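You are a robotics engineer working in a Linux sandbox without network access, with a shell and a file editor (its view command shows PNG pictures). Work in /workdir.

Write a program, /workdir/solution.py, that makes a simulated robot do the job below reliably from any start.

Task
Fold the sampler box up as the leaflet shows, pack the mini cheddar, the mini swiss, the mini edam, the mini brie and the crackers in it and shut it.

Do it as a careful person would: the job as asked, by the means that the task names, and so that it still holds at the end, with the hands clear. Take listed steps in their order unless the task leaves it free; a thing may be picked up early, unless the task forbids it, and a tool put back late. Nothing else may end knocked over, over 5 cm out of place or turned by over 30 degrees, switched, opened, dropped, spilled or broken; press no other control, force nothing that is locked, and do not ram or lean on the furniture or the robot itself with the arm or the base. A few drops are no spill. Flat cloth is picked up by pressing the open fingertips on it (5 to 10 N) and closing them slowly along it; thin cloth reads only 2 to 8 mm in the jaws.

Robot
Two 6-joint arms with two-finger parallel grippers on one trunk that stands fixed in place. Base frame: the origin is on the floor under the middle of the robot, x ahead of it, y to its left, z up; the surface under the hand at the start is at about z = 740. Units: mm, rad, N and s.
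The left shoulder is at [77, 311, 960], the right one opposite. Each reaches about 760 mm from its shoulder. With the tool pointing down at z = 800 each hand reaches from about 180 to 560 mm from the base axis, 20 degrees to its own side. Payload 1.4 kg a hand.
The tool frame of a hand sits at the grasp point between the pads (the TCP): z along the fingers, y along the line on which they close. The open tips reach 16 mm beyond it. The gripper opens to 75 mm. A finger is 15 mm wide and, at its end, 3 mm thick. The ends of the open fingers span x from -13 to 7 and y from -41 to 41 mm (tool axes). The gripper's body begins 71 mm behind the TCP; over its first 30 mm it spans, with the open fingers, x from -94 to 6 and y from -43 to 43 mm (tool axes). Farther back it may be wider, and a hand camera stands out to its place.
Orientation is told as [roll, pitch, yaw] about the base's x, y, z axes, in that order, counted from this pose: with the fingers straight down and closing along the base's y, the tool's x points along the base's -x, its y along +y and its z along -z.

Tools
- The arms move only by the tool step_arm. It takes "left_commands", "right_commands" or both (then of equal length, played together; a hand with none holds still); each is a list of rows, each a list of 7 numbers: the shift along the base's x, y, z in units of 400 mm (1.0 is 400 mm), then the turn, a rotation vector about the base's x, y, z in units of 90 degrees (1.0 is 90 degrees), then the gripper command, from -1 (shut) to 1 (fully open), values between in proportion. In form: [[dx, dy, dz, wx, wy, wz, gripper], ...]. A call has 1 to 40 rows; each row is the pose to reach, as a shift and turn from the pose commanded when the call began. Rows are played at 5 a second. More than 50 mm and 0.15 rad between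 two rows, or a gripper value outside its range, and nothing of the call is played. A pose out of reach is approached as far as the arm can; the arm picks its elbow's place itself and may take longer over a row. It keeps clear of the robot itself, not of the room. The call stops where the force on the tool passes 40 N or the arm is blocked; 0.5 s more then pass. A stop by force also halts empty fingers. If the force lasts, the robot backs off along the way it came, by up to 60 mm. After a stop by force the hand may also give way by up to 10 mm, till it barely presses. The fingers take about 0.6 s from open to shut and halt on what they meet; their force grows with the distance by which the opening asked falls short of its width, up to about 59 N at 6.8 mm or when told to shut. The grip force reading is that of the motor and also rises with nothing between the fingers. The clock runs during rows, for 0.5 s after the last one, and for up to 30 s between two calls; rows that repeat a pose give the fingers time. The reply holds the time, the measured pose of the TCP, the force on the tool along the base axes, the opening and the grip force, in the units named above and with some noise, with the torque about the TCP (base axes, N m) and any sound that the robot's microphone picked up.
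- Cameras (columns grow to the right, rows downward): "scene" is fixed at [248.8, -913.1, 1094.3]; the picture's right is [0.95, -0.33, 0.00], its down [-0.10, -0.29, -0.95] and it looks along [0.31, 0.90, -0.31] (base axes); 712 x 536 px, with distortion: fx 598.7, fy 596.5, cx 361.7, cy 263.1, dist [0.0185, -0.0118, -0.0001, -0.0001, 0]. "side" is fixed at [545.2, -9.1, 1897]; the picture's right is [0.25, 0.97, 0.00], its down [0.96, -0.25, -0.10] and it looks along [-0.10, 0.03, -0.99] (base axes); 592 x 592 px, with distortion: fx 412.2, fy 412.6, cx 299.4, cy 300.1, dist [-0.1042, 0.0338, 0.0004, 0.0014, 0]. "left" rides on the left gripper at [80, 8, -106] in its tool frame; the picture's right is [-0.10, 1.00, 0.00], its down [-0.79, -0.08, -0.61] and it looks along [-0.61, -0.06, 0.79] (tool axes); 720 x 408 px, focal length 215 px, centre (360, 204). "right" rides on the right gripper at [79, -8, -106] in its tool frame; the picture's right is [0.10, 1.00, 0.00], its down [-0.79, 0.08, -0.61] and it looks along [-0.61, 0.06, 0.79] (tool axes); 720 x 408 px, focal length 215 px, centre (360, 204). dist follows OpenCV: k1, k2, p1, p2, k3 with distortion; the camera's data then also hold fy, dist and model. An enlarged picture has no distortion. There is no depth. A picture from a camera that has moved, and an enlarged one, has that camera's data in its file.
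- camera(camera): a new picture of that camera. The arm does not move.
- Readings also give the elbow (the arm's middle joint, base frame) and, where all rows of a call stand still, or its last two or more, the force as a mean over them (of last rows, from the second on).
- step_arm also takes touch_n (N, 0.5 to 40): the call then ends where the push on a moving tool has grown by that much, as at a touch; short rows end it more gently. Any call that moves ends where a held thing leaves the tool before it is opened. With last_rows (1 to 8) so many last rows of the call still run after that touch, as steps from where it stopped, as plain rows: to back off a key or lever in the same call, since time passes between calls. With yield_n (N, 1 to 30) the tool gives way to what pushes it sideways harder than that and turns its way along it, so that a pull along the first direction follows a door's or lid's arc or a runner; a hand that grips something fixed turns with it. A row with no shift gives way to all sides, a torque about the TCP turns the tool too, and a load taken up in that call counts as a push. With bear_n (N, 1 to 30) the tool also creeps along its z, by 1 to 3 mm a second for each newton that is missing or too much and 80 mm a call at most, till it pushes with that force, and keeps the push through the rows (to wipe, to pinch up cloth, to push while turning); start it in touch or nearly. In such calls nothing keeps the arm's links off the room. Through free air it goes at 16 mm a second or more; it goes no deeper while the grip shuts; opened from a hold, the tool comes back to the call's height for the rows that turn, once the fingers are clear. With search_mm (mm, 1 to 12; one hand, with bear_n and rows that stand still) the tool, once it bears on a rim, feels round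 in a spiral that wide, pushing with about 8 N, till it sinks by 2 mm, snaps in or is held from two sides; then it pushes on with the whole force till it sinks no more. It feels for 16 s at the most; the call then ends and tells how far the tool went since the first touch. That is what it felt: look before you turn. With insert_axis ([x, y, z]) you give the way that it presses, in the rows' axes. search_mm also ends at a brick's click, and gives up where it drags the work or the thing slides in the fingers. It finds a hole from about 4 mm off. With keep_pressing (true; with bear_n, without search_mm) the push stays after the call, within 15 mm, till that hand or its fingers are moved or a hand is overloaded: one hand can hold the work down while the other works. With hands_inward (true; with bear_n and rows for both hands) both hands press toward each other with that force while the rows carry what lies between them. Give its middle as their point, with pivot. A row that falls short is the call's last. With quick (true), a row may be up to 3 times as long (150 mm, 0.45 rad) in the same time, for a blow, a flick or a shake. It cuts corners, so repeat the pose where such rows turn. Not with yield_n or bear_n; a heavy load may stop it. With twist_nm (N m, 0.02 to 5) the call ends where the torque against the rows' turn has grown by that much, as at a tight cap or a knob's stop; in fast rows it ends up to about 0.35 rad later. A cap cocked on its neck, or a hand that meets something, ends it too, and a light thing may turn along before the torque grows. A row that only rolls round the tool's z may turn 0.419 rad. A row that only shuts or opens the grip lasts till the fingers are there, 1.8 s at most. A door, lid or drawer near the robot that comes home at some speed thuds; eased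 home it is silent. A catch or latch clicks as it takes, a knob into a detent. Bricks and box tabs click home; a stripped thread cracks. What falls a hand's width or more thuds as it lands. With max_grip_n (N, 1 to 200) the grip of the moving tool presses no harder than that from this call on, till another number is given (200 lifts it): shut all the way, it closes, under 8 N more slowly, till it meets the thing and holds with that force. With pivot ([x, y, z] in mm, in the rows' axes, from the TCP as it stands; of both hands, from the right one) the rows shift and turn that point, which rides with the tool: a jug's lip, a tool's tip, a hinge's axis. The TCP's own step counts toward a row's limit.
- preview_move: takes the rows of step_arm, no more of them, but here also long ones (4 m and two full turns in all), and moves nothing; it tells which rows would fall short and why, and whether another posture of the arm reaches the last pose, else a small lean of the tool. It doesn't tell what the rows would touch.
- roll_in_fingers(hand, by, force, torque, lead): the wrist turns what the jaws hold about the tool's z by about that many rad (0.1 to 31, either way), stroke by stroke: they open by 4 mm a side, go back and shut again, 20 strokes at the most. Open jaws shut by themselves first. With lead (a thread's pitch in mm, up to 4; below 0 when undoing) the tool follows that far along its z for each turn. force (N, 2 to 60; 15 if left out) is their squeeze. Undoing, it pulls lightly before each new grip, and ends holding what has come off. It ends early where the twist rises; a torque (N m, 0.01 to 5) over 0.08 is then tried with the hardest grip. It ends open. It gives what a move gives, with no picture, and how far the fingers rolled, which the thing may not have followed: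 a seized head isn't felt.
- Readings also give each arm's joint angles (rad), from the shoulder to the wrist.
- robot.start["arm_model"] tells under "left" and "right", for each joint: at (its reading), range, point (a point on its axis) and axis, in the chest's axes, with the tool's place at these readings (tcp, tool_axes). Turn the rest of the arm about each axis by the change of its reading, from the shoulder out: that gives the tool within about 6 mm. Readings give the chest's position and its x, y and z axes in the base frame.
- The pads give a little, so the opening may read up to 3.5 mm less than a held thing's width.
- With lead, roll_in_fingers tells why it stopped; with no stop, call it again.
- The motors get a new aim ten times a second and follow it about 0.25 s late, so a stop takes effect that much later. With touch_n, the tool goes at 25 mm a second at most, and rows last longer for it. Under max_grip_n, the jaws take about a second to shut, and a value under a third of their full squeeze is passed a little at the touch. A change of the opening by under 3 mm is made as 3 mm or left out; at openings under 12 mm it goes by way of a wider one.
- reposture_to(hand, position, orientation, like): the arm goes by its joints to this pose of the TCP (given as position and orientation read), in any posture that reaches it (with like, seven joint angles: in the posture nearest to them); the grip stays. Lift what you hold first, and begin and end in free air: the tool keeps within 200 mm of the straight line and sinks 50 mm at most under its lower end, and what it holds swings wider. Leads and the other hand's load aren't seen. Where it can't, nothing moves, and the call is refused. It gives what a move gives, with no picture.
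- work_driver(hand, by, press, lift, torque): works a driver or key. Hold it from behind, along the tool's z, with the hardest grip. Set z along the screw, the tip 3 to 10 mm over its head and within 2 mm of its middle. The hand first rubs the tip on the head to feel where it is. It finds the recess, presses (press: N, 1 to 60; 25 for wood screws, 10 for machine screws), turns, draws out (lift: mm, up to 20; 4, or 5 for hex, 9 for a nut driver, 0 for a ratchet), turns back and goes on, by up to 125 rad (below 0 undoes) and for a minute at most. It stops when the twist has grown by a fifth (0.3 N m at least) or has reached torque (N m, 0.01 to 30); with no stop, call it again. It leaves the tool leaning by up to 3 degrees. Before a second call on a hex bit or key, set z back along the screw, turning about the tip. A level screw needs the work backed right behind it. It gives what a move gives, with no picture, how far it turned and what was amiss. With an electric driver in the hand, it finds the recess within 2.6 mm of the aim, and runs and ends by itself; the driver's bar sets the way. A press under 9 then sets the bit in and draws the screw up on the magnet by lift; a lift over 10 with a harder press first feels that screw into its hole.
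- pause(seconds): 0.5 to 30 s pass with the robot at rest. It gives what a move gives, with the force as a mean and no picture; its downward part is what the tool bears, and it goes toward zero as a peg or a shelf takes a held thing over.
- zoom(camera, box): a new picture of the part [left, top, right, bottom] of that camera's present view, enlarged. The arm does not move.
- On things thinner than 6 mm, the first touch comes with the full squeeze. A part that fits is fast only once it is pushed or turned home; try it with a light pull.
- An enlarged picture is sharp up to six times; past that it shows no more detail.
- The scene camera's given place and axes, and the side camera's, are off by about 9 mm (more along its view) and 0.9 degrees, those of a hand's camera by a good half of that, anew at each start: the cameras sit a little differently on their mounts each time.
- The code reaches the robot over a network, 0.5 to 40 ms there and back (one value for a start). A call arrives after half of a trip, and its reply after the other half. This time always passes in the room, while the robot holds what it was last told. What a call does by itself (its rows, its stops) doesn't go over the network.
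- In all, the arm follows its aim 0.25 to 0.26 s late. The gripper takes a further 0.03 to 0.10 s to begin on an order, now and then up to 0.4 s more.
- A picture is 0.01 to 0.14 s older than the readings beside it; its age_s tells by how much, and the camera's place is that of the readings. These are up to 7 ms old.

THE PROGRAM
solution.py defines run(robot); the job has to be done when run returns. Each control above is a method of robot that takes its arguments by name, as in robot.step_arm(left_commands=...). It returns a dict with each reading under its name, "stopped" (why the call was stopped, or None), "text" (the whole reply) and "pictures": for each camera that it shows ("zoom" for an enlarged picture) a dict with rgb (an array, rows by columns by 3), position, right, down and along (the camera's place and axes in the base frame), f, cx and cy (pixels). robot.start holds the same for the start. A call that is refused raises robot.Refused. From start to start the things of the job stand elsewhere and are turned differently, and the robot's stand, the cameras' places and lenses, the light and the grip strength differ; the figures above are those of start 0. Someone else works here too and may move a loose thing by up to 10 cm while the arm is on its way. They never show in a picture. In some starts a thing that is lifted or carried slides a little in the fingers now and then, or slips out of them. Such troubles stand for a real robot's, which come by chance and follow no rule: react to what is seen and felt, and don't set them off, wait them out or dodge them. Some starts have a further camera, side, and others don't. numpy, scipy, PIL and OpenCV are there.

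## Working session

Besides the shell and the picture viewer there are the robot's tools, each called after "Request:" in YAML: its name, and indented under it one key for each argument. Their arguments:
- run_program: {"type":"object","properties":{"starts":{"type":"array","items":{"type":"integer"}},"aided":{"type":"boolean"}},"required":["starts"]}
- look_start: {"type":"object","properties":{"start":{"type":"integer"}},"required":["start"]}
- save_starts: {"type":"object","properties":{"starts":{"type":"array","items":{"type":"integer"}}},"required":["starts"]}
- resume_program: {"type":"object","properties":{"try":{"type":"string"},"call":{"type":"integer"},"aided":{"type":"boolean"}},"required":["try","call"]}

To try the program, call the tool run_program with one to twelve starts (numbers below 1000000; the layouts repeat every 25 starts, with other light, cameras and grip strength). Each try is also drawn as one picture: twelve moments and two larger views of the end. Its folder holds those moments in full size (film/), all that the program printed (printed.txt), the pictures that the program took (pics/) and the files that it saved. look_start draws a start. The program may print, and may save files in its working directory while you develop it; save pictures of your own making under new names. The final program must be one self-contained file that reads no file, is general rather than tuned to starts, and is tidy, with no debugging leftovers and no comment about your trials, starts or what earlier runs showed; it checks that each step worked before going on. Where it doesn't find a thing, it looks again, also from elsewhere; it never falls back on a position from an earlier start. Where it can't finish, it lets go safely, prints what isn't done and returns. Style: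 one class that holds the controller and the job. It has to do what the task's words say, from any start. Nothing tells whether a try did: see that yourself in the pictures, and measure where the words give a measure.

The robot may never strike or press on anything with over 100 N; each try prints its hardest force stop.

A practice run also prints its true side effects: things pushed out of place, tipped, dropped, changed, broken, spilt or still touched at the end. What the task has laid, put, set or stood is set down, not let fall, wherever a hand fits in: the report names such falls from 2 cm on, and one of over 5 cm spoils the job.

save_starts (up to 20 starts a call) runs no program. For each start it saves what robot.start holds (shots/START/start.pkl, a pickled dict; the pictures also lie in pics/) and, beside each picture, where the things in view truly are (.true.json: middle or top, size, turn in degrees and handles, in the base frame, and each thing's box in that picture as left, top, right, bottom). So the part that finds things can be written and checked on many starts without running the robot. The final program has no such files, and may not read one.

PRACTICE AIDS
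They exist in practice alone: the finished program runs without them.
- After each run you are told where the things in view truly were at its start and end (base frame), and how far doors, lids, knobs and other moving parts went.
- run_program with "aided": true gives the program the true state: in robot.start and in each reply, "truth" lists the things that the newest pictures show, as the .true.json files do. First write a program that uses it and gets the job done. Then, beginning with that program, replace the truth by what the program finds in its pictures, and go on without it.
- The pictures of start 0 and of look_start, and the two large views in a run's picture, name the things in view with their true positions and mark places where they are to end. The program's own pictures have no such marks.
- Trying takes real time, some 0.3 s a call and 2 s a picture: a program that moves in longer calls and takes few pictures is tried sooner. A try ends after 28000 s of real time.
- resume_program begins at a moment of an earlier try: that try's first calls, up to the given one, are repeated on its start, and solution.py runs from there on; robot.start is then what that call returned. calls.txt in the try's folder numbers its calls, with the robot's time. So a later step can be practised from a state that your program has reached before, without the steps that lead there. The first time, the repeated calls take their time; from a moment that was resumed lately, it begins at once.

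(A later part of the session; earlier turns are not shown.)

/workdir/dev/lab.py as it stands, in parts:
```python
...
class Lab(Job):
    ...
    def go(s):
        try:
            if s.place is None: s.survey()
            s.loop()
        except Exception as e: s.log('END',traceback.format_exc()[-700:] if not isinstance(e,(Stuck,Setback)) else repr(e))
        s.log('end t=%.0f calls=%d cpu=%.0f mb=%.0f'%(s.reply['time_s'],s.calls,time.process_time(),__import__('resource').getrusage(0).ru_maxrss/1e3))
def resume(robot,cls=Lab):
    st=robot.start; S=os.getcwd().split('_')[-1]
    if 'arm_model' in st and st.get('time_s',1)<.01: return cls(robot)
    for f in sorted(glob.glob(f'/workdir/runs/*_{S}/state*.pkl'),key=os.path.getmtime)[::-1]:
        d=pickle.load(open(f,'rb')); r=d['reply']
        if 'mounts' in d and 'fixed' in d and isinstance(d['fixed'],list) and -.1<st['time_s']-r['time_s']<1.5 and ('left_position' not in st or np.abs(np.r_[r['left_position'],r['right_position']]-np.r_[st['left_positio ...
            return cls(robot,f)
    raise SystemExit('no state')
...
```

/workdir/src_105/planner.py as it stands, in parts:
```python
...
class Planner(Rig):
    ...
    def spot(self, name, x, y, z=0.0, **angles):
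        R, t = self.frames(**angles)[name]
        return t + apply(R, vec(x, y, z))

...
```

```bash
cd /workdir; cat > solution.py <<'E'
import sys; sys.path.insert(0,'/workdir/dev')
from lab import *
class W(Watch):
    watch=('shut',); chunk=20; cams=(); names=('back','lid','flap'); span=150
    around=staticmethod(lambda s: s.spot('base',0,-30,60))
def run(robot):
    c=resume(robot,W); c.go()
E
cd dev; (time python dry.py 2) 2>&1 | tail -8
```

```text
2 44s 36 l f [move crackers 5.0] → l f → f f → f f [move swiss 3.2] → l → r c r p l f l f l f r f → p p p [move brie 1.3] p p [shut lid 0.8]

real	0m44.705s
user	0m43.403s
sys	0m1.452s
```

Request:
resume_program:
  try: "105_start253"
  call: 2229
  aided: true

```text
start 253: the program ran to its end; ended at 1864 s after 163 calls; force stops 0; side effects: none; picture: runs/110_start253/film.png
truly, at the start (base frame, mm): sampler box middle [441.0, -62.0, 741.0], turned -166.0 degrees; mini cheddar middle [425.0, 234.0, 751.0], turned -41.0 degrees; sampler box inside top [441.0, -63.0, 743.0], turned -166.0 degrees; mini swiss middle [297.0, -288.0, 751.0], turned -74.0 degrees; mini edam middle [635.0, 233.0, 751.0], turned -65.0 degrees; mini brie middle [505.0, 339.0, 751.0], turned -116.0 degrees; crackers middle [574.0, -518.0, 751.0], turned -179.0 degrees; sampler box right back ear middle [353.0, -216.0, 741.0], turned to 0.0 degrees (shut 90.0, open 0.0); sampler box back wall middle [473.0, -186.0, 741.0], turned to -0.0 degrees (shut 90.0, open 0.0); sampler box right lid wing middle [395.0, -336.0, 741.0], turned to 0.0 degrees (shut 90.0, open 0.0); sampler box right side middle [322.0, -92.0, 741.0], turned to 0.0 degrees (shut 90.0, open 0.0); sampler box lid middle [503.0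, -305.0, 741.0], turned to 0.0 degrees (shut 90.0, open 0.0); sampler box inner wall middle [395.0, 120.0, 741.0], turned to 0.0 degrees (shut 90.0, open 0.0); sampler box right front ear middle [290.0, 32.0, 741.0], turned to -0.0 degrees (shut 90.0, open 0.0); sampler box wall top middle [402.0, 92.0, 741.0], turned to -0.0 degrees (shut 90.0, open 0.0); sampler box front wall middle [409.0, 63.0, 741.0], turned to -0.0 degrees (shut 90.0, open 0.0)
truly, at the end (base frame, mm): sampler box middle [404.0, 21.0, 741.0], turned -178.0 degrees; mini cheddar middle [413.0, 16.0, 754.0], turned 1.0 degrees; sampler box inside top [404.0, 19.0, 743.0], turned -178.0 degrees; mini swiss middle [361.0, 63.0, 754.0], turned -177.0 degrees; mini edam middle [442.0, 67.0, 754.0], turned 1.0 degrees; mini brie middle [442.0, -27.0, 754.0], turned 2.0 degrees; crackers middle [367.0, -34.0, 754.0], turned -176.0 degrees; sampler box wall top middle [401.0, 119.0, 795.0], turned to 81.3 degrees (shut 90.0, open 0.0); sampler box right front ear middle [333.0, 117.0, 768.0], turned to 89.6 degrees (shut 90.0, open 0.0); sampler box front wall middle [401.0, 123.0, 768.0], turned to 89.5 degrees (shut 90.0, open 0.0); sampler box inner wall middle [401.0, 115.0, 769.0], turned to 97.8 degrees (shut 90.0, open 0.0); sampler box lid flap middle [401.0, 112.0, 766.0], turned to 88.6 degrees (shut 90.0, open 0.0); sampler box right back ear middle [339.0, -79.0, 768.0], turned to 89.8 degrees (shut 90.0, open 0.0); sampler box left front ear middle [468.0, 121.0, 768.0], turned to 89.6 degrees (shut 90.0, open 0.0); sampler box back wall middle [407.0, -81.0, 768.0], turned to 90.3 degrees (shut 90.0, open 0.0); sampler box left back ear middle [474.0, -75.0, 768.0], turned to 89.8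 degrees (shut 90.0, open 0.0)
truly, parts that move: sampler box right back ear turns from 90 (shut) to 0 (open) degrees: 0 at the start, 0 to 90 on the way, 89.8 at the end; sampler box back wall turns from 90 (shut) to 0 (open) degrees: -0 at the start, -0 to 90.5 on the way, 90.3 at the end; sampler box right lid wing turns from 90 (shut) to 0 (open) degrees: 0 at the start, 0 to 94.5 on the way, 94.5 at the end; sampler box right side turns from 90 (shut) to 0 (open) degrees: 0 at the start, 0 to 89.4 on the way, 89.4 at the end; sampler box lid turns from 90 (shut) to 0 (open) degrees: 0 at the start, -1.2 to 91.7 on the way, 91.7 at the end; sampler box inner wall turns from 90 (shut) to 0 (open) degrees: 0 at the start, 0 to 97.9 on the way, 97.8 at the end; sampler box right front ear turns from 90 (shut) to 0 (open) degrees: -0 at the start, -0 to 89.6 on the way, 89.6 at the end; sampler box wall top turns from 90 (shut) to 0 (open) degrees: -0 at the start, -0 to 81.3 on the way, 81.3 at the end
```

```bash
cd /workdir; cut -c1-230 runs/110_start253/log.txt
```

```text
   -> [fix l [0 5 0]] 36.0/49.0/0.1 36.0/39.9/6.1
     goods: WRONG brie [-8.8  0.9  0.4]
@2229 t=1767 shut the lid 2.4 r1.5 alo=62,fli=-1,ske=0,lea=45,pit=20 | l3.4 til=38,spi=315,ske=0 | l0.8 alo=-50,fli=1,pit=0,lea=36 | r4.6 til=38,spi=180,ske=0
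     2296 want back=91 lid=58 | flap=55 lid=60 box [0.9 1.1 0.6] miss [-1.3 -2.3  1.4] F [1.3 1.8 1.4] gap 75.0/0 [settle 3]
     2299 want back=90 lid=60 | flap=55 lid=60 box [0.9 1.1 0.6] miss [-2.9  1.7 -0.1] F [ 0.2 -0.  -0.3] gap 0.0/0
     2348 want back=90 lid=63 flap=55 | flap=56 back=90 lid=62 box [0.9 1.1 0.6] miss [-1.1  2.3  0.9] F [ 5.8 -2.  -0.2] gap 75.0/0 [settle 3]
     2353 want back=90 lid=63 flap=55 | flap=56 back=90 lid=64 box [0.9 1.1 0.6] miss [ 1.8 -2.3 -2.2] F [-5.1  2.   0.6] gap 48.1/0
     2358 want back=90 lid=64 flap=82 | flap=82 back=90 lid=64 box [0.9 1.1 0.6] miss [-0.4  0.1  0.2] F [ 0.3 -1.6  2.8] gap 60.4/1
     2361 want back=90 lid=66 flap=108 | back=90 flap=107 lid=64 box [0.9 1.1 0.6] miss [-0.3  0.8  4.3] F [-0.3 -2.6  2.5] gap 57.8/1
     2366 want back=90 lid=73 flap=108 | back=90 flap=110 lid=72 box [0.9 1.1 0.6] miss [-0.7  1.9 -0.9] F [-3.7 -0.5  0.1] gap 54.9/1
     2369 want back=90 lid=80 flap=106 | back=90 flap=108 lid=78 box [0.9 1.1 0.6] miss [-0.3  1.7  5.6] F [ 0.4 -3.6  3.6] gap 55.0/2
     2372 want back=90 lid=86 flap=95 | back=90 flap=92 lid=88 box [0.9 1.1 0.6] miss [-1.1  2.2 -4.4] F [ 4.2 -1.3  1.9] gap 58.0/0
     2375 want back=90 lid=87 flap=93 | back=90 flap=89 box [0.9 0.1 1.6] miss [  0.9   1.8 -10.8] F [-4.1  3.   0.4] gap 75.0/0
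     2378 want back=90 lid=91 flap=90 | back=90 flap=89 box [0.9 0.1 1.6] miss [ 1.5  5.2 -0.9] F [-3.2  1.9  6.1] gap 75.0/0
     2381 want back=90 lid=91 flap=90 | back=90 flap=89 lid=92 box [0.9 0.1 1.6] miss [-2.4  2.2 -6. ] F [ 0.1 -0.2 -1.4] gap 75.0/0
     2384 want back=90 lid=60 | flap=89 back=90 lid=92 box [0.9 0.1 1.6] miss [-3.  -0.5  0.4] F [ 0.1  0.3 -0.9] gap 0.0/0
   -> back=91 lid=87 w+=77 be-=82 w-=88 TRUE flap=89 TRUE be+=90 TRUE be-=90
end t=1864 calls=2392 cpu=5 mb=268
```

```bash
cd /workdir; cat > solution.py <<'E'
import sys; sys.path.insert(0,'/workdir/dev')
from lab import *
def run(robot):
    resume(robot).go()
E
cp -r src src_111; df -h /workdir | tail -1; du -sh runs
```

```text
/dev/vda        252G   29G   53G  35% /
27G	runs
```

Request:
run_program:
  starts: [314,319,321,322,324,300,301,302,304,307]
  aided: true

```text
start 314: the program ran to its end; ended at 1811 s after 2455 calls; force stops 0; side effects: none; picture: runs/111_start314/film.png
truly, at the start (base frame, mm): sampler box middle [462.0, -8.0, 741.0], turned 165.0 degrees; mini cheddar middle [487.0, 313.0, 751.0], turned -31.0 degrees; sampler box inside top [461.0, -10.0, 743.0], turned 165.0 degrees; mini swiss middle [360.0, -484.0, 751.0], turned 29.0 degrees; mini edam middle [682.0, 220.0, 751.0], turned 51.0 degrees; mini brie middle [621.0, 350.0, 751.0], turned -131.0 degrees; crackers middle [605.0, -541.0, 751.0], turned 144.0 degrees; sampler box lid flap middle [364.0, -365.0, 741.0], turned to 0.0 degrees (shut 90.0, open 0.0); sampler box lid middle [396.0, -251.0, 741.0], turned to 0.0 degrees (shut 90.0, open 0.0); sampler box right lid wing middle [286.0, -225.0, 741.0], turned to 0.0 degrees (shut 90.0, open 0.0); sampler box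 left lid wing middle [504.0, -284.0, 741.0], turned to 0.0 degrees (shut 90.0, open 0.0); sampler box right front ear middle [377.0, 147.0, 741.0], turned to -0.0 degrees (shut 90.0, open 0.0); sampler box inner wall middle [511.0, 173.0, 741.0], turned to 0.0 degrees (shut 90.0, open 0.0); toothpick pot middle [340.0, -950.0, 772.0], turned -90.0 degrees
truly, at the end (base frame, mm): sampler box middle [397.0, 16.0, 741.0], turned 179.0 degrees; mini cheddar middle [406.0, 14.0, 754.0], turned -2.0 degrees; sampler box inside top [396.0, 15.0, 743.0], turned 179.0 degrees; mini swiss middle [437.0, 63.0, 754.0], turned -3.0 degrees; mini edam middle [432.0, -32.0, 754.0], turned -2.0 degrees; mini brie middle [355.0, 66.0, 754.0], turned -180.0 degrees; crackers middle [353.0, -36.0, 754.0], turned 180.0 degrees; sampler box wall top middle [398.0, 115.0, 795.0], turned to 82.8 degrees (shut 90.0, open 0.0); sampler box right front ear middle [331.0, 116.0, 768.0], turned to 89.6 degrees (shut 90.0, open 0.0); sampler box front wall middle [399.0, 118.0, 768.0], turned to 89.5 degrees (shut 90.0, open 0.0); sampler box inner wall middle [398.0, 111.0, 769.0], turned to 96.4 degrees (shut 90.0, open 0.0); sampler box lid flap middle [398.0, 107.0, 766.0], turned to 87.0 degrees (shut 90.0, open 0.0); sampler box right back ear middle [327.0, -81.0, 768.0], turned to 89.5 degrees (shut 90.0, open 0.0); sampler box back wall middle [394.0, -86.0, 768.0], turned to 89.0 degrees (shut 90.0, open 0.0); sampler box left back ear middle [462.0, -83.0, 768.0], turned to 89.5 degrees (shut 90.0, open 0.0)
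truly, parts that move: sampler box lid flap turns from 90 (shut) to 0 (open) degrees: 0 at the start, 0 to 116.6 on the way, 87 at the end; sampler box lid turns from 90 (shut) to 0 (open) degrees: 0 at the start, -1.6 to 93 on the way, 93 at the end; sampler box right lid wing turns from 90 (shut) to 0 (open) degrees: 0 at the start, 0 to 172 on the way, 97 at the end; sampler box left lid wing turns from 90 (shut) to 0 (open) degrees: 0 at the start, 0 to 172 on the way, 95 at the end; sampler box right front ear turns from 90 (shut) to 0 (open) degrees: -0 at the start, -68.2 to 172 on the way, 89.6 at the end; sampler box inner wall turns from 90 (shut) to 0 (open) degrees: 0 at the start, -0.1 to 103.9 on the way, 96.4 at the end; sampler box wall top turns from 90 (shut) to 0 (open) degrees: -0 at the start, -0.2 to 99.3 on the way, 82.8 at the end; sampler box right back ear turns from 90 (shut) to 0 (open) degrees: 0 at the start, -68.2 to 172 on the way, 89.5 at the end

start 319: the program ran to its end; ended at 1856 s after 2441 calls; force stops 0; side effects: none; picture: runs/111_start319/film.png
truly, at the start (base frame, mm): sampler box middle [506.0, 1.0, 741.0], turned 157.0 degrees; mini cheddar middle [639.0, 392.0, 751.0], turned 159.0 degrees; sampler box inside top [506.0, 0.0, 743.0], turned 157.0 degrees; mini swiss middle [330.0, -472.0, 751.0], turned -166.0 degrees; mini edam middle [446.0, 339.0, 751.0], turned -97.0 degrees; mini brie middle [657.0, 257.0, 751.0], turned -32.0 degrees; crackers middle [480.0, -558.0, 751.0], turned -160.0 degrees; sampler box lid flap middle [362.0, -339.0, 741.0], turned to 0.0 degrees (shut 90.0, open 0.0); sampler box lid middle [408.0, -230.0, 741.0], turned to 0.0 degrees (shut 90.0,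 open 0.0); sampler box left lid wing middle [511.0, -278.0, 741.0], turned to 0.0 degrees (shut 90.0, open 0.0); sampler box right lid wing middle [303.0, -189.0, 741.0], turned to 0.0 degrees (shut 90.0, open 0.0); sampler box right front ear middle [443.0, 167.0, 741.0], turned to -0.0 degrees (shut 90.0, open 0.0)
truly, at the end (base frame, mm): sampler box middle [393.0, 24.0, 741.0], turned -178.0 degrees; mini cheddar middle [405.0, 21.0, 754.0], turned -178.0 degrees; sampler box inside top [394.0, 22.0, 743.0], turned -178.0 degrees; mini swiss middle [435.0, -23.0, 754.0], turned 2.0 degrees; mini edam middle [354.0, -28.0, 754.0], turned -178.0 degrees; mini brie middle [438.0, 73.0, 754.0], turned 1.0 degrees; crackers middle [349.0, 65.0, 754.0], turned -178.0 degrees; sampler box wall top middle [390.0, 122.0, 795.0], turned to 80.5 degrees (shut 90.0, open 0.0); sampler box front wall middle [390.0, 125.0, 768.0], turned to 89.5 degrees (shut 90.0, open 0.0); sampler box inner wall middle [390.0, 118.0, 770.0], turned to 98.6 degrees (shut 90.0, open 0.0); sampler box lid flap middle [390.0, 115.0, 766.0], turned to 88.3 degrees (shut 90.0, open 0.0); sampler box right back ear middle [330.0, -77.0, 768.0], turned to 89.6 degrees (shut 90.0, open 0.0); sampler box back wall middle [397.0, -78.0, 768.0], turned to 90.0 degrees (shut 90.0, open 0.0); sampler box left back ear middle [464.0, -72.0, 768.0], turned to 89.6 degrees (shut 90.0, open 0.0)
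truly, parts that move: sampler box lid flap turns from 90 (shut) to 0 (open) degrees: 0 at the start, 0 to 112.9 on the way, 88.3 at the end; sampler box lid turns from 90 (shut) to 0 (open) degrees: 0 at the start, -1.8 to 92 on the way, 92 at the end; sampler box left lid wing turns from 90 (shut) to 0 (open) degrees: 0 at the start, 0 to 172 on the way, 98.7 at the end; sampler box right lid wing turns from 90 (shut) to 0 (open) degrees: 0 at the start, 0 to 172 on the way, 88.1 at the end; sampler box right front ear turns from 90 (shut) to 0 (open) degrees: -0 at the start, -75.6 to 172 on the way, 89.6 at the end; sampler box back wall turns from 90 (shut) to 0 (open) degrees: -0 at the start, -0.6 to 90.5 on the way, 90 at the end; sampler box right back ear turns from 90 (shut) to 0 (open) degrees: 0 at the start, -75.5 to 172 on the way, 89.6 at the end; sampler box right side turns from 90 (shut) to 0 (open) degrees: 0 at the start, 0 to 160.4 on the way, 90 at the end

start 321: the program ran to its end; ended at 1860 s after 2471 calls; force stops 0; side effects: mini crackers broken; picture: runs/111_start321/film.png
truly, at the start (base frame, mm): sampler box middle [453.0, 46.0, 741.0], turned -167.0 degrees; mini cheddar middle [385.0, 391.0, 751.0], turned 61.0 degrees; sampler box inside top [454.0, 45.0, 743.0], turned -167.0 degrees; mini swiss middle [405.0, -410.0, 751.0], turned 57.0 degrees; mini edam middle [603.0, 317.0, 751.0], turned -105.0 degrees; mini brie middle [693.0, 305.0, 751.0], turned 84.0 degrees; crackers middle [700.0, -395.0, 751.0], turned -177.0 degrees; sampler box right back ear middle [363.0, -106.0, 741.0], turned to 0.0 degrees (shut 90.0, open 0.0); sampler box right front ear middle [304.0, 142.0, 741.0],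 turned to -0.0 degrees (shut 90.0, open 0.0); sampler box right side middle [333.0, 18.0, 741.0], turned to 0.0 degrees (shut 90.0, open 0.0); sampler box front wall middle [424.0, 171.0, 741.0], turned to -0.0 degrees (shut 90.0, open 0.0); sampler box wall top middle [417.0, 200.0, 741.0], turned to -0.0 degrees (shut 90.0, open 0.0); sampler box right lid wing middle [402.0, -228.0, 741.0], turned to 0.0 degrees (shut 90.0, open 0.0); sampler box inner wall middle [410.0, 229.0, 741.0], turned to 0.0 degrees (shut 90.0, open 0.0); sampler box back wall middle [483.0, -78.0, 741.0], turned to -0.0 degrees (shut 90.0, open 0.0); sampler box lid middle [511.0, -198.0, 741.0], turned to 0.0 degrees (shut 90.0, open 0.0)
truly, at the end (base frame, mm): sampler box middle [404.0, 26.0, 741.0], turned -180.0 degrees; mini cheddar middle [393.0, 460.0, 751.0], turned 115.0 degrees; sampler box inside top [404.0, 25.0, 743.0], turned -180.0 degrees; mini swiss middle [405.0, -411.0, 751.0], turned 55.0 degrees; mini edam middle [603.0, 317.0, 751.0], turned -105.0 degrees; mini brie middle [693.0, 305.0, 751.0], turned 84.0 degrees; crackers middle [696.0, -379.0, 751.0], turned 180.0 degrees; sampler box lid flap middle [407.0, -294.0, 880.0], turned to 57.4 degrees (shut 90.0, open 0.0); sampler box right lid wing middle [317.0, -201.0, 833.0], turned to 97.5 degrees (shut 90.0, open 0.0); sampler box lid middle [406.0, -207.0, 813.0], turned to -1.8 degrees (shut 90.0, open 0.0); sampler box left lid wing middle [494.0, -200.0, 833.0], turned to 99.7 degrees (shut 90.0, open 0.0); sampler box wall top middle [404.0, 125.0, 795.0], turned to 79.8 degrees (shut 90.0, open 0.0); sampler box front wall middle [404.0, 128.0, 768.0], turned to 89.6 degrees (shut 90.0, open 0.0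); sampler box inner wall middle [404.0, 121.0, 770.0], turned to 99.3 degrees (shut 90.0, open 0.0); sampler box right back ear middle [337.0, -74.0, 769.0], turned to 86.6 degrees (shut 90.0, open 0.0); sampler box back wall middle [405.0, -99.0, 755.0], turned to 29.6 degrees (shut 90.0, open 0.0)
truly, parts that move: sampler box right back ear turns from 90 (shut) to 0 (open) degrees: 0 at the start, -38.7 to 172 on the way, 86.6 at the end; sampler box right front ear turns from 90 (shut) to 0 (open) degrees: -0 at the start, -38.8 to 172 on the way, 89.6 at the end; sampler box right side turns from 90 (shut) to 0 (open) degrees: 0 at the start, 0 to 149.4 on the way, 88.7 at the end; sampler box front wall turns from 90 (shut) to 0 (open) degrees: -0 at the start, -0.1 to 90.7 on the way, 89.6 at the end; sampler box wall top turns from 90 (shut) to 0 (open) degrees: -0 at the start, -1.6 to 103 on the way, 79.8 at the end; sampler box right lid wing turns from 90 (shut) to 0 (open) degrees: 0 at the start, 0 to 172 on the way, 97.5 at the end; sampler box inner wall turns from 90 (shut) to 0 (open) degrees: 0 at the start, -0.1 to 109.1 on the way, 99.3 at the end; sampler box back wall turns from 90 (shut) to 0 (open) degrees: -0 at the start, -0.5 to 29.6 on the way, 29.6 at the end

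start 322: the program ran to its end; ended at 1828 s after 2351 calls; force stops 1, the hardest at 40 N; side effects: none; picture: runs/111_start322/film.png
truly, at the start (base frame, mm): sampler box middle [417.0, -21.0, 741.0], turned 174.0 degrees; mini cheddar middle [511.0, 260.0, 751.0], turned 85.0 degrees; sampler box inside top [417.0, -23.0, 743.0], turned 174.0 degrees; mini swiss middle [404.0, -555.0, 751.0], turned -16.0 degrees; mini edam middle [383.0, 271.0, 751.0], turned -17.0 degrees; mini brie middle [673.0, 206.0, 751.0], turned -32.0 degrees; crackers middle [508.0, -542.0, 751.0], turned 56.0 degrees; sampler box lid flap middle [380.0, -389.0, 741.0], turned to 0.0 degrees (shut 90.0, open 0.0); sampler box right lid wing middle [279.0, -263.0, 741.0], turned to 0.0 degrees (shut 90.0, open 0.0); sampler box lid middle [392.0, -271.0, 741.0], turned to 0.0 degrees (shut 90.0, open 0.0); sampler box left lid wing middle [504.0, -286.0, 741.0], turned to 0.0 degrees (shut 90.0, open 0.0); sampler box inner wall middle [435.0, 166.0, 741.0], turned to 0.0 degrees (shut 90.0, open 0.0); sampler box right front ear middle [307.0, 118.0, 741.0], turned to -0.0 degrees (shut 90.0, open 0.0); sampler box wall top middle [432.0, 136.0, 741.0], turned to -0.0 degrees (shut 90.0, open 0.0); toothpick pot middle [340.0, -950.0, 772.0], turned -90.0 degrees; sampler box front wall middle [430.0, 107.0, 741.0], turned to -0.0 degrees (shut 90.0, open 0.0)
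truly, at the end (base frame, mm): sampler box middle [405.0, 24.0, 741.0], turned -179.0 degrees; mini cheddar middle [414.0, 24.0, 754.0], turned 1.0 degrees; sampler box inside top [405.0, 22.0, 743.0], turned -179.0 degrees; mini swiss middle [447.0, -25.0, 754.0], turned 0.0 degrees; mini edam middle [362.0, 69.0, 754.0], turned 178.0 degrees; mini brie middle [441.0, 72.0, 754.0], turned 1.0 degrees; crackers middle [360.0, -28.0, 754.0], turned -179.0 degrees; sampler box wall top middle [403.0, 123.0, 795.0], turned to 80.3 degrees (shut 90.0, open 0.0); sampler box front wall middle [403.0, 126.0, 768.0], turned to 89.6 degrees (shut 90.0, open 0.0); sampler box inner wall middle [403.0, 119.0, 770.0], turned to 98.8 degrees (shut 90.0, open 0.0); sampler box lid flap middle [403.0, 115.0, 766.0], turned to 87.8 degrees (shut 90.0, open 0.0); sampler box right back ear middle [339.0, -75.0, 768.0], turned to 89.6 degrees (shut 90.0, open 0.0); sampler box left front ear middle [471.0, 123.0, 768.0], turned to 89.6 degrees (shut 90.0, open 0.0); sampler box back wall middle [406.0, -78.0, 768.0], turned to 89.6 degrees (shut 90.0, open 0.0); sampler box left back ear middle [474.0, -73.0, 768.0], turned to 89.6 degrees (shut 90.0, open 0.0); sampler box right side middle [308.0, 23.0, 768.0], turned to 89.5 degrees (shut 90.0, open 0.0)
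truly, parts that move: sampler box lid flap turns from 90 (shut) to 0 (open) degrees: 0 at the start, 0 to 110.2 on the way, 87.8 at the end; sampler box right lid wing turns from 90 (shut) to 0 (open) degrees: 0 at the start, 0 to 172 on the way, 93.7 at the end; sampler box lid turns from 90 (shut) to 0 (open) degrees: 0 at the start, -1.3 to 92.4 on the way, 92.4 at the end; sampler box left lid wing turns from 90 (shut) to 0 (open) degrees: 0 at the start, 0 to 172 on the way, 90.6 at the end; sampler box inner wall turns from 90 (shut) to 0 (open) degrees: 0 at the start, -0.1 to 109.1 on the way, 98.8 at the end; sampler box right front ear turns from 90 (shut) to 0 (open) degrees: -0 at the start, -75.6 to 172 on the way, 89.6 at the end; sampler box wall top turns from 90 (shut) to 0 (open) degrees: -0 at the start, -0.2 to 99.2 on the way, 80.3 at the end; sampler box front wall turns from 90 (shut) to 0 (open) degrees: -0 at the start, -0.1 to 90.6 on the way, 89.6 at the end

start 324: the program ran to its end; ended at 1955 s after 2436 calls; force stops 1, the hardest at 40 N; side effects: none; picture: runs/111_start324/film.png
truly, at the start (base frame, mm): sampler box middle [364.0, -15.0, 741.0], turned -162.0 degrees; mini cheddar middle [598.0, 275.0, 751.0], turned 114.0 degrees; sampler box inside top [365.0, -16.0, 743.0], turned -162.0 degrees; mini swiss middle [339.0, -575.0, 751.0], turned -67.0 degrees; mini edam middle [360.0, 285.0, 751.0], turned 144.0 degrees; mini brie middle [564.0, 154.0, 751.0], turned 97.0 degrees; crackers middle [543.0, -467.0, 751.0], turned -159.0 degrees; sampler box lid flap middle [478.0, -366.0, 741.0], turned to 0.0 degrees (shut 90.0, open 0.0); sampler box right lid wing middle [335.0, -292.0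, 741.0], turned to 0.0 degrees (shut 90.0, open 0.0); sampler box inner wall middle [307.0, 164.0, 741.0], turned to 0.0 degrees (shut 90.0, open 0.0); sampler box lid middle [442.0, -254.0, 741.0], turned to 0.0 degrees (shut 90.0, open 0.0); sampler box wall top middle [316.0, 136.0, 741.0], turned to -0.0 degrees (shut 90.0, open 0.0); sampler box front wall middle [325.0, 108.0, 741.0], turned to -0.0 degrees (shut 90.0, open 0.0); sampler box left front ear middle [442.0, 145.0, 741.0], turned to -0.0 degrees (shut 90.0, open 0.0); sampler box right back ear middle [286.0, -174.0, 741.0], turned to 0.0 degrees (shut 90.0, open 0.0)
truly, at the end (base frame, mm): sampler box middle [390.0, 24.0, 741.0], turned -178.0 degrees; mini cheddar middle [396.0, 23.0, 754.0], turned -179.0 degrees; sampler box inside top [390.0, 22.0, 743.0], turned -178.0 degrees; mini swiss middle [429.0, 71.0, 754.0], turned 1.0 degrees; mini edam middle [345.0, 72.0, 754.0], turned -178.0 degrees; mini brie middle [430.0, -24.0, 754.0], turned 1.0 degrees; crackers middle [346.0, -28.0, 754.0], turned -176.0 degrees; sampler box wall top middle [387.0, 122.0, 795.0], turned to 81.1 degrees (shut 90.0, open 0.0); sampler box right front ear middle [320.0, 120.0, 768.0], turned to 89.6 degrees (shut 90.0, open 0.0); sampler box front wall middle [387.0, 126.0, 768.0], turned to 89.5 degrees (shut 90.0, open 0.0); sampler box inner wall middle [387.0, 119.0, 769.0], turned to 98.1 degrees (shut 90.0, open 0.0); sampler box lid flap middle [387.0, 115.0, 766.0], turned to 87.1 degrees (shut 90.0, open 0.0); sampler box right back ear middle [326.0, -77.0, 768.0], turned to 89.5 degrees (shut 90.0, open 0.0); sampler box back wall middle [394.0, -78.0, 768.0], turned to 89.0 degrees (shut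 90.0, open 0.0); sampler box left back ear middle [461.0, -72.0, 768.0], turned to 89.6 degrees (shut 90.0, open 0.0)
truly, parts that move: sampler box lid flap turns from 90 (shut) to 0 (open) degrees: 0 at the start, 0 to 110.6 on the way, 87.1 at the end; sampler box right lid wing turns from 90 (shut) to 0 (open) degrees: 0 at the start, 0 to 172 on the way, 94.3 at the end; sampler box inner wall turns from 90 (shut) to 0 (open) degrees: 0 at the start, -0.1 to 111.1 on the way, 98.1 at the end; sampler box lid turns from 90 (shut) to 0 (open) degrees: 0 at the start, -2.9 to 92.9 on the way, 92.9 at the end; sampler box wall top turns from 90 (shut) to 0 (open) degrees: -0 at the start, -0 to 97.9 on the way, 81.1 at the end; sampler box front wall turns from 90 (shut) to 0 (open) degrees: -0 at the start, -0.5 to 90.6 on the way, 89.5 at the end; sampler box left front ear turns from 90 (shut) to 0 (open) degrees: -0 at the start, -77 to 172 on the way, 89.6 at the end; sampler box right back ear turns from 90 (shut) to 0 (open) degrees: 0 at the start, -77.7 to 172 on the way, 89.5 at the end

start 300: the program ran to its end; ended at 2628 s after 3414 calls; force stops 0; side effects: none; picture: runs/111_start300/film.png
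truly, at the start (base frame, mm): sampler box middle [439.0, -1.0, 741.0], turned 148.0 degrees; mini cheddar middle [345.0, 285.0, 751.0], turned -123.0 degrees; sampler box inside top [438.0, -2.0, 743.0], turned 148.0 degrees; mini swiss middle [327.0, -412.0, 751.0], turned -27.0 degrees; mini edam middle [714.0, 122.0, 751.0], turned -161.0 degrees; mini brie middle [581.0, 319.0, 751.0], turned -156.0 degrees; crackers middle [579.0, -403.0, 751.0], turned -84.0 degrees; sampler box back wall middle [372.0, -110.0, 741.0], turned to -0.0 degrees (shut 90.0, open 0.0); sampler box right back ear middle [268.0, -45.0, 741.0], turned to 0.0 degrees (shut 90.0, open 0.0); sampler box right lid wing middle [209.0, -159.0, 741.0], turned to 0.0 degrees (shut 90.0, open 0.0); sampler box lid middle [308.0, -215.0, 741.0], turned to 0.0 degrees (shut 90.0, open 0.0); sampler box right side middle [334.0, 64.0, 741.0], turned to 0.0 degrees (shut 90.0, open 0.0); sampler box left back ear middle [477.0, -174.0, 741.0], turned to 0.0 degrees (shut 90.0, open 0.0); sampler box left lid wing middle [402.0, -277.0, 741.0], turned to 0.0 degrees (shut 90.0, open 0.0); sampler box lid flap middle [246.0, -316.0, 741.0], turned to 0.0 degrees (shut 90.0, open 0.0); sampler box left side middle [544.0, -65.0, 741.0], turned to 0.0 degrees (shut 90.0, open 0.0)
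truly, at the end (base frame, mm): sampler box middle [407.0, 64.0, 741.0], turned -170.0 degrees; mini cheddar middle [400.0, 410.0, 751.0], turned 107.0 degrees; sampler box inside top [408.0, 62.0, 743.0], turned -170.0 degrees; mini swiss middle [460.0, -429.0, 751.0], turned -108.0 degrees; mini edam middle [374.0, 107.0, 754.0], turned -173.0 degrees; mini brie middle [522.0, 445.0, 751.0], turned -76.0 degrees; crackers middle [388.0, 11.0, 754.0], turned 9.0 degrees; sampler box right lid wing middle [358.0, -203.0, 765.0], turned to 87.0 degrees (shut 90.0, open 0.0); sampler box wall top middle [391.0, 161.0, 795.0], turned to 81.5 degrees (shut 90.0, open 0.0); sampler box right front ear middle [324.0, 150.0, 769.0], turned to 89.6 degrees (shut 90.0, open 0.0); sampler box lid flap middle [467.0, -291.0, 762.0], turned to 56.6 degrees (shut 90.0, open 0.0); sampler box front wall middle [391.0, 164.0, 768.0], turned to 89.5 degrees (shut 90.0, open 0.0); sampler box inner wall middle [392.0, 157.0, 769.0], turned to 97.6 degrees (shut 90.0, open 0.0); sampler box left front ear middle [457.0, 172.0, 767.0], turned to 89.6 degrees (shut 90.0, open 0.0); sampler box lid middle [449.0, -184.0, 744.0], turned to -2.3 degrees (shut 90.0, open 0.0); sampler box right side middle [312.0, 48.0, 768.0], turned to 89.0 degrees (shut 90.0, open 0.0)
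truly, parts that move: sampler box back wall turns from 90 (shut) to 0 (open) degrees: -0 at the start, -0.2 to 60.2 on the way, 1.8 at the end; sampler box right back ear turns from 90 (shut) to 0 (open) degrees: 0 at the start, -74.4 to 170.3 on the way, 86.2 at the end; sampler box right lid wing turns from 90 (shut) to 0 (open) degrees: 0 at the start, 0 to 172 on the way, 87 at the end; sampler box lid turns from 90 (shut) to 0 (open) degrees: 0 at the start, -10.2 to 14.6 on the way, -2.3 at the end; sampler box right side turns from 90 (shut) to 0 (open) degrees: 0 at the start, 0 to 159.8 on the way, 89 at the end; sampler box left back ear turns from 90 (shut) to 0 (open) degrees: 0 at the start, -76.6 to 171.2 on the way, 87.1 at the end; sampler box left lid wing turns from 90 (shut) to 0 (open) degrees: 0 at the start, 0 to 172 on the way, 96.7 at the end; sampler box lid flap turns from 90 (shut) to 0 (open) degrees: 0 at the start, 0 to 104.5 on the way, 56.6 at the end

start 301: the program ran to its end; ended at 1527 s after 2086 calls; force stops 2, the hardest at 40 N; side effects: none; picture: runs/111_start301/film.png
truly, at the start (base frame, mm): sampler box middle [494.0, 104.0, 741.0], turned 171.0 degrees; mini cheddar middle [467.0, 421.0, 751.0], turned -42.0 degrees; sampler box inside top [494.0, 102.0, 743.0], turned 171.0 degrees; mini swiss middle [376.0, -403.0, 751.0], turned -103.0 degrees; mini edam middle [569.0, 448.0, 751.0], turned -120.0 degrees; mini brie middle [684.0, 353.0, 751.0], turned -113.0 degrees; crackers middle [493.0, -392.0, 751.0], turned 117.0 degrees; sampler box right side middle [372.0, 123.0, 741.0], turned to 0.0 degrees (shut 90.0, open 0.0); sampler box right front ear middle [392.0, 249.0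, 741.0], turned to -0.0 degrees (shut 90.0, open 0.0); sampler box lid flap middle [436.0, -261.0, 741.0], turned to 0.0 degrees (shut 90.0, open 0.0); sampler box right back ear middle [352.0, -3.0, 741.0], turned to 0.0 degrees (shut 90.0, open 0.0); sampler box front wall middle [514.0, 231.0, 741.0], turned to -0.0 degrees (shut 90.0, open 0.0); sampler box wall top middle [518.0, 260.0, 741.0], turned to -0.0 degrees (shut 90.0, open 0.0); sampler box inner wall middle [523.0, 289.0, 741.0], turned to 0.0 degrees (shut 90.0, open 0.0); sampler box back wall middle [474.0, -23.0, 741.0], turned to -0.0 degrees (shut 90.0, open 0.0); sampler box right lid wing middle [343.0, -130.0, 741.0], turned to 0.0 degrees (shut 90.0, open 0.0)
truly, at the end (base frame, mm): sampler box middle [429.0, 104.0, 742.0], turned 169.0 degrees; mini cheddar middle [467.0, 421.0, 751.0], turned -42.0 degrees; sampler box inside top [428.0, 102.0, 743.0], turned 169.0 degrees; mini swiss middle [402.0, -460.0, 751.0], turned 64.0 degrees; mini edam middle [569.0, 448.0, 751.0], turned -120.0 degrees; mini brie middle [684.0, 353.0, 751.0], turned -113.0 degrees; crackers middle [542.0, -458.0, 751.0], turned 72.0 degrees; sampler box right front ear middle [381.0, 214.0, 768.0], turned to 88.8 degrees (shut 90.0, open 0.0); sampler box wall top middle [454.0, 235.0, 787.0], turned to 47.6 degrees (shut 90.0, open 0.0); sampler box inner wall middle [449.0, 210.0, 797.0], turned to 65.5 degrees (shut 90.0, open 0.0); sampler box lid flap middle [360.0, -259.0, 742.0], turned to 0.0 degrees (shut 90.0, open 0.0); sampler box front wall middle [451.0, 220.0, 762.0], turned to 51.7 degrees (shut 90.0, open 0.0); sampler box right side middle [334.0, 122.0, 768.0], turned to 89.5 degrees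 (shut 90.0, open 0.0); sampler box left front ear middle [515.0, 188.0, 770.0], turned to 88.0 degrees (shut 90.0, open 0.0); sampler box right lid wing middle [270.0, -125.0, 742.0], turned to 0.0 degrees (shut 90.0, open 0.0); sampler box lid middle [382.0, -143.0, 742.0], turned to -0.0 degrees (shut 90.0, open 0.0)
truly, parts that move: sampler box right side turns from 90 (shut) to 0 (open) degrees: 0 at the start, 0 to 159.7 on the way, 89.5 at the end; sampler box right front ear turns from 90 (shut) to 0 (open) degrees: -0 at the start, -73.9 to 172 on the way, 88.8 at the end; sampler box lid flap turns from 90 (shut) to 0 (open) degrees: 0 at the start, 0 to 0 on the way, 0 at the end; sampler box right back ear turns from 90 (shut) to 0 (open) degrees: 0 at the start, -73.9 to 164.7 on the way, 84 at the end; sampler box front wall turns from 90 (shut) to 0 (open) degrees: -0 at the start, -0.8 to 91.7 on the way, 51.7 at the end; sampler box wall top turns from 90 (shut) to 0 (open) degrees: -0 at the start, -0 to 90.9 on the way, 47.6 at the end; sampler box inner wall turns from 90 (shut) to 0 (open) degrees: 0 at the start, -0.1 to 110.9 on the way, 65.5 at the end; sampler box back wall turns from 90 (shut) to 0 (open) degrees: -0 at the start, -0.4 to 0.5 on the way, 0 at the end

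start 302: the program ran to its end; ended at 1896 s after 2457 calls; force stops 1, the hardest at 40 N; side effects: none; picture: runs/111_start302/film.png
truly, at the start (base frame, mm): sampler box middle [425.0, 175.0, 741.0], turned 171.0 degrees; mini cheddar middle [343.0, 463.0, 751.0], turned -178.0 degrees; sampler box inside top [425.0, 174.0, 743.0], turned 171.0 degrees; mini swiss middle [614.0, -177.0, 751.0], turned -42.0 degrees; mini edam middle [471.0, 564.0, 751.0], turned -122.0 degrees; mini brie middle [695.0, 445.0, 751.0], turned -143.0 degrees; crackers middle [382.0, -305.0, 751.0], turned 34.0 degrees; sampler box lid flap middle [365.0, -190.0, 741.0], turned to 0.0 degrees (shut 90.0, open 0.0); sampler box right front ear middle [324.0, 321.0, 741.0], turned to -0.0 degrees (shut 90.0, open 0.0); sampler box lid middle [384.0, -73.0, 741.0], turned to 0.0 degrees (shut 90.0, open 0.0); sampler box right lid wing middle [272.0, -58.0, 741.0], turned to 0.0 degrees (shut 90.0, open 0.0); sampler box inner wall middle [455.0, 360.0, 741.0], turned to -0.0 degrees (shut 90.0, open 0.0); sampler box left lid wing middle [495.0, -95.0, 741.0], turned to 0.0 degrees (shut 90.0, open 0.0); sampler box wall top middle [450.0, 331.0, 741.0], turned to -0.0 degrees (shut 90.0, open 0.0); sampler box front wall middle [446.0, 302.0, 741.0], turned to -0.0 degrees (shut 90.0, open 0.0)
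truly, at the end (base frame, mm): sampler box middle [389.0, 19.0, 741.0], turned -179.0 degrees; mini cheddar middle [397.0, 16.0, 754.0], turned -179.0 degrees; sampler box inside top [389.0, 18.0, 743.0], turned -179.0 degrees; mini swiss middle [429.0, 67.0, 754.0], turned 2.0 degrees; mini edam middle [340.0, 69.0, 754.0], turned 179.0 degrees; mini brie middle [428.0, -30.0, 754.0], turned -1.0 degrees; crackers middle [347.0, -32.0, 754.0], turned -179.0 degrees; sampler box wall top middle [387.0, 118.0, 795.0], turned to 81.5 degrees (shut 90.0, open 0.0); sampler box right front ear middle [320.0, 117.0, 768.0], turned to 89.6 degrees (shut 90.0, open 0.0); sampler box front wall middle [387.0, 121.0, 768.0], turned to 89.5 degrees (shut 90.0, open 0.0); sampler box inner wall middle [387.0, 114.0, 769.0], turned to 97.6 degrees (shut 90.0, open 0.0); sampler box lid flap middle [387.0, 110.0, 766.0], turned to 85.6 degrees (shut 90.0, open 0.0); sampler box right back ear middle [322.0, -80.0, 768.0], turned to 89.5 degrees (shut 90.0, open 0.0); sampler box back wall middle [390.0, -83.0, 768.0], turned to 87.7 degrees (shut 90.0, open 0.0); sampler box left back ear middle [457.0, -78.0, 768.0], turned to 89.5 degrees (shut 90.0, open 0.0); sampler box right side middle [292.0, 18.0, 768.0], turned to 89.8 degrees (shut 90.0, open 0.0)
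truly, parts that move: sampler box lid flap turns from 90 (shut) to 0 (open) degrees: 0 at the start, 0 to 113.7 on the way, 85.6 at the end; sampler box right front ear turns from 90 (shut) to 0 (open) degrees: -0 at the start, -74.6 to 172 on the way, 89.6 at the end; sampler box lid turns from 90 (shut) to 0 (open) degrees: 0 at the start, -1.6 to 94.2 on the way, 94.2 at the end; sampler box right lid wing turns from 90 (shut) to 0 (open) degrees: 0 at the start, 0 to 162.5 on the way, 95.1 at the end; sampler box inner wall turns from 90 (shut) to 0 (open) degrees: -0 at the start, -0.1 to 110.9 on the way, 97.6 at the end; sampler box left lid wing turns from 90 (shut) to 0 (open) degrees: 0 at the start, 0 to 172 on the way, 90.9 at the end; sampler box wall top turns from 90 (shut) to 0 (open) degrees: -0 at the start, -0.3 to 105.3 on the way, 81.5 at the end; sampler box front wall turns from 90 (shut) to 0 (open) degrees: -0 at the start, -0.1 to 90.6 on the way, 89.5 at the end

start 304: the program ran to its end; ended at 1804 s after 2293 calls; force stops 0; side effects: none; picture: runs/111_start304/film.png
truly, at the start (base frame, mm): sampler box middle [392.0, 36.0, 741.0], turned 165.0 degrees; mini cheddar middle [291.0, 276.0, 751.0], turned 15.0 degrees; sampler box inside top [392.0, 35.0, 743.0], turned 165.0 degrees; mini swiss middle [380.0, -432.0, 751.0], turned 154.0 degrees; mini edam middle [574.0, 333.0, 751.0], turned -131.0 degrees; mini brie middle [375.0, 422.0, 751.0], turned -151.0 degrees; crackers middle [361.0, -566.0, 751.0], turned 76.0 degrees; sampler box right front ear middle [306.0, 191.0, 741.0], turned to -0.0 degrees (shut 90.0, open 0.0); sampler box front wall middle [425.0, 160.0, 741.0], turned to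 -0.0 degrees (shut 90.0, open 0.0); sampler box wall top middle [432.0, 189.0, 741.0], turned to -0.0 degrees (shut 90.0, open 0.0); sampler box inner wall middle [440.0, 218.0, 741.0], turned to -0.0 degrees (shut 90.0, open 0.0); sampler box right side middle [273.0, 68.0, 741.0], turned to 0.0 degrees (shut 90.0, open 0.0); sampler box lid flap middle [298.0, -321.0, 741.0], turned to 0.0 degrees (shut 90.0, open 0.0); sampler box left front ear middle [543.0, 128.0, 741.0], turned to -0.0 degrees (shut 90.0, open 0.0); sampler box left side middle [511.0, 5.0, 741.0], turned to 0.0 degrees (shut 90.0, open 0.0); sampler box right back ear middle [240.0, -56.0, 741.0], turned to 0.0 degrees (shut 90.0, open 0.0)
truly, at the end (base frame, mm): sampler box middle [396.0, 24.0, 741.0], turned -178.0 degrees; mini cheddar middle [403.0, 25.0, 754.0], turned 2.0 degrees; sampler box inside top [396.0, 22.0, 743.0], turned -178.0 degrees; mini swiss middle [436.0, -27.0, 754.0], turned 2.0 degrees; mini edam middle [352.0, 68.0, 754.0], turned -179.0 degrees; mini brie middle [431.0, 71.0, 754.0], turned 3.0 degrees; crackers middle [355.0, -29.0, 754.0], turned -177.0 degrees; sampler box wall top middle [393.0, 122.0, 795.0], turned to 80.2 degrees (shut 90.0, open 0.0); sampler box right front ear middle [325.0, 120.0, 768.0], turned to 89.6 degrees (shut 90.0, open 0.0); sampler box front wall middle [393.0, 125.0, 768.0], turned to 89.6 degrees (shut 90.0, open 0.0); sampler box inner wall middle [393.0, 118.0, 770.0], turned to 98.9 degrees (shut 90.0, open 0.0); sampler box lid flap middle [393.0, 115.0, 766.0], turned to 88.6 degrees (shut 90.0, open 0.0); sampler box right back ear middle [331.0, -77.0, 768.0], turned to 89.8 degrees (shut 90.0, open 0.0); sampler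 box back wall middle [399.0, -78.0, 768.0], turned to 90.3 degrees (shut 90.0, open 0.0); sampler box left back ear middle [466.0, -73.0, 768.0], turned to 89.8 degrees (shut 90.0, open 0.0)
truly, parts that move: sampler box right front ear turns from 90 (shut) to 0 (open) degrees: -0 at the start, -48.6 to 172 on the way, 89.6 at the end; sampler box front wall turns from 90 (shut) to 0 (open) degrees: -0 at the start, -0.7 to 93.3 on the way, 89.6 at the end; sampler box wall top turns from 90 (shut) to 0 (open) degrees: -0 at the start, -0 to 105.6 on the way, 80.2 at the end; sampler box inner wall turns from 90 (shut) to 0 (open) degrees: -0 at the start, -0.5 to 109.6 on the way, 98.9 at the end; sampler box right side turns from 90 (shut) to 0 (open) degrees: 0 at the start, 0 to 153.4 on the way, 89.4 at the end; sampler box lid flap turns from 90 (shut) to 0 (open) degrees: 0 at the start, 0 to 116.6 on the way, 88.6 at the end; sampler box left front ear turns from 90 (shut) to 0 (open) degrees: -0 at the start, -38.8 to 162.4 on the way, 89.6 at the end; sampler box left side turns from 90 (shut) to 0 (open) degrees: 0 at the start, 0 to 150.3 on the way, 89.4 at the end

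start 307: the program ran to its end; ended at 1695 s after 2220 calls; force stops 0; side effects: none; picture: runs/111_start307/film.png
truly, at the start (base frame, mm): sampler box middle [474.0, 11.0, 741.0], turned 174.0 degrees; mini cheddar middle [609.0, 429.0, 751.0], turned -100.0 degrees; sampler box inside top [474.0, 9.0, 743.0], turned 174.0 degrees; mini swiss middle [480.0, -457.0, 751.0], turned 2.0 degrees; mini edam middle [393.0, 354.0, 751.0], turned 70.0 degrees; mini brie middle [656.0, 258.0, 751.0], turned -13.0 degrees; crackers middle [312.0, -428.0, 751.0], turned -160.0 degrees; sampler box right back ear middle [338.0, -103.0, 741.0], turned to 0.0 degrees (shut 90.0, open 0.0); sampler box right front ear middle [365.0, 151.0, 741.0], turned to -0.0 degrees (shut 90.0, open 0.0); sampler box right lid wing middle [334.0, -230.0, 741.0], turned to 0.0 degrees (shut 90.0, open 0.0); sampler box back wall middle [460.0, -116.0, 741.0], turned to -0.0 degrees (shut 90.0, open 0.0); sampler box right side middle [352.0, 24.0, 741.0], turned to 0.0 degrees (shut 90.0, open 0.0); sampler box lid middle [447.0, -239.0, 741.0], turned to 0.0 degrees (shut 90.0, open 0.0); sampler box front wall middle [488.0, 139.0, 741.0], turned to -0.0 degrees (shut 90.0, open 0.0); sampler box wall top middle [491.0, 168.0, 741.0], turned to -0.0 degrees (shut 90.0, open 0.0); sampler box inner wall middle [494.0, 198.0, 741.0], turned to 0.0 degrees (shut 90.0, open 0.0)
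truly, at the end (base frame, mm): sampler box middle [394.0, 20.0, 741.0], turned 179.0 degrees; mini cheddar middle [403.0, 20.0, 754.0], turned 179.0 degrees; sampler box inside top [394.0, 18.0, 743.0], turned 179.0 degrees; mini swiss middle [434.0, 68.0, 754.0], turned -2.0 degrees; mini edam middle [354.0, 68.0, 754.0], turned 179.0 degrees; mini brie middle [436.0, -30.0, 754.0], turned -2.0 degrees; crackers middle [346.0, -30.0, 754.0], turned 180.0 degrees; sampler box wall top middle [396.0, 118.0, 795.0], turned to 81.4 degrees (shut 90.0, open 0.0); sampler box right front ear middle [328.0, 119.0, 768.0], turned to 89.6 degrees (shut 90.0, open 0.0); sampler box front wall middle [396.0, 122.0, 768.0], turned to 89.5 degrees (shut 90.0, open 0.0); sampler box inner wall middle [396.0, 115.0, 769.0], turned to 97.8 degrees (shut 90.0, open 0.0); sampler box lid flap middle [396.0, 111.0, 766.0], turned to 88.2 degrees (shut 90.0, open 0.0); sampler box right back ear middle [325.0, -77.0, 768.0], turned to 89.6 degrees (shut 90.0, open 0.0); sampler box back wall middle [393.0, -82.0, 768.0], turned to 89.9 degrees (shut 90.0, open 0.0); sampler box left back ear middle [460.0, -79.0, 768.0], turned to 89.6 degrees (shut 90.0, open 0.0); sampler box right side middle [298.0, 21.0, 768.0], turned to 89.4 degrees (shut 90.0, open 0.0)
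truly, parts that move: sampler box right back ear turns from 90 (shut) to 0 (open) degrees: 0 at the start, -76 to 172 on the way, 89.6 at the end; sampler box right front ear turns from 90 (shut) to 0 (open) degrees: -0 at the start, -76 to 172 on the way, 89.6 at the end; sampler box right lid wing turns from 90 (shut) to 0 (open) degrees: 0 at the start, 0 to 172 on the way, 92.6 at the end; sampler box back wall turns from 90 (shut) to 0 (open) degrees: -0 at the start, -0.8 to 90.5 on the way, 89.9 at the end; sampler box right side turns from 90 (shut) to 0 (open) degrees: 0 at the start, 0 to 160.4 on the way, 89.4 at the end; sampler box lid turns from 90 (shut) to 0 (open) degrees: 0 at the start, -2 to 92.1 on the way, 92.1 at the end; sampler box front wall turns from 90 (shut) to 0 (open) degrees: -0 at the start, -0.1 to 90.5 on the way, 89.5 at the end; sampler box wall top turns from 90 (shut) to 0 (open) degrees: -0 at the start, -0 to 105.6 on the way, 81.4 at the end
```

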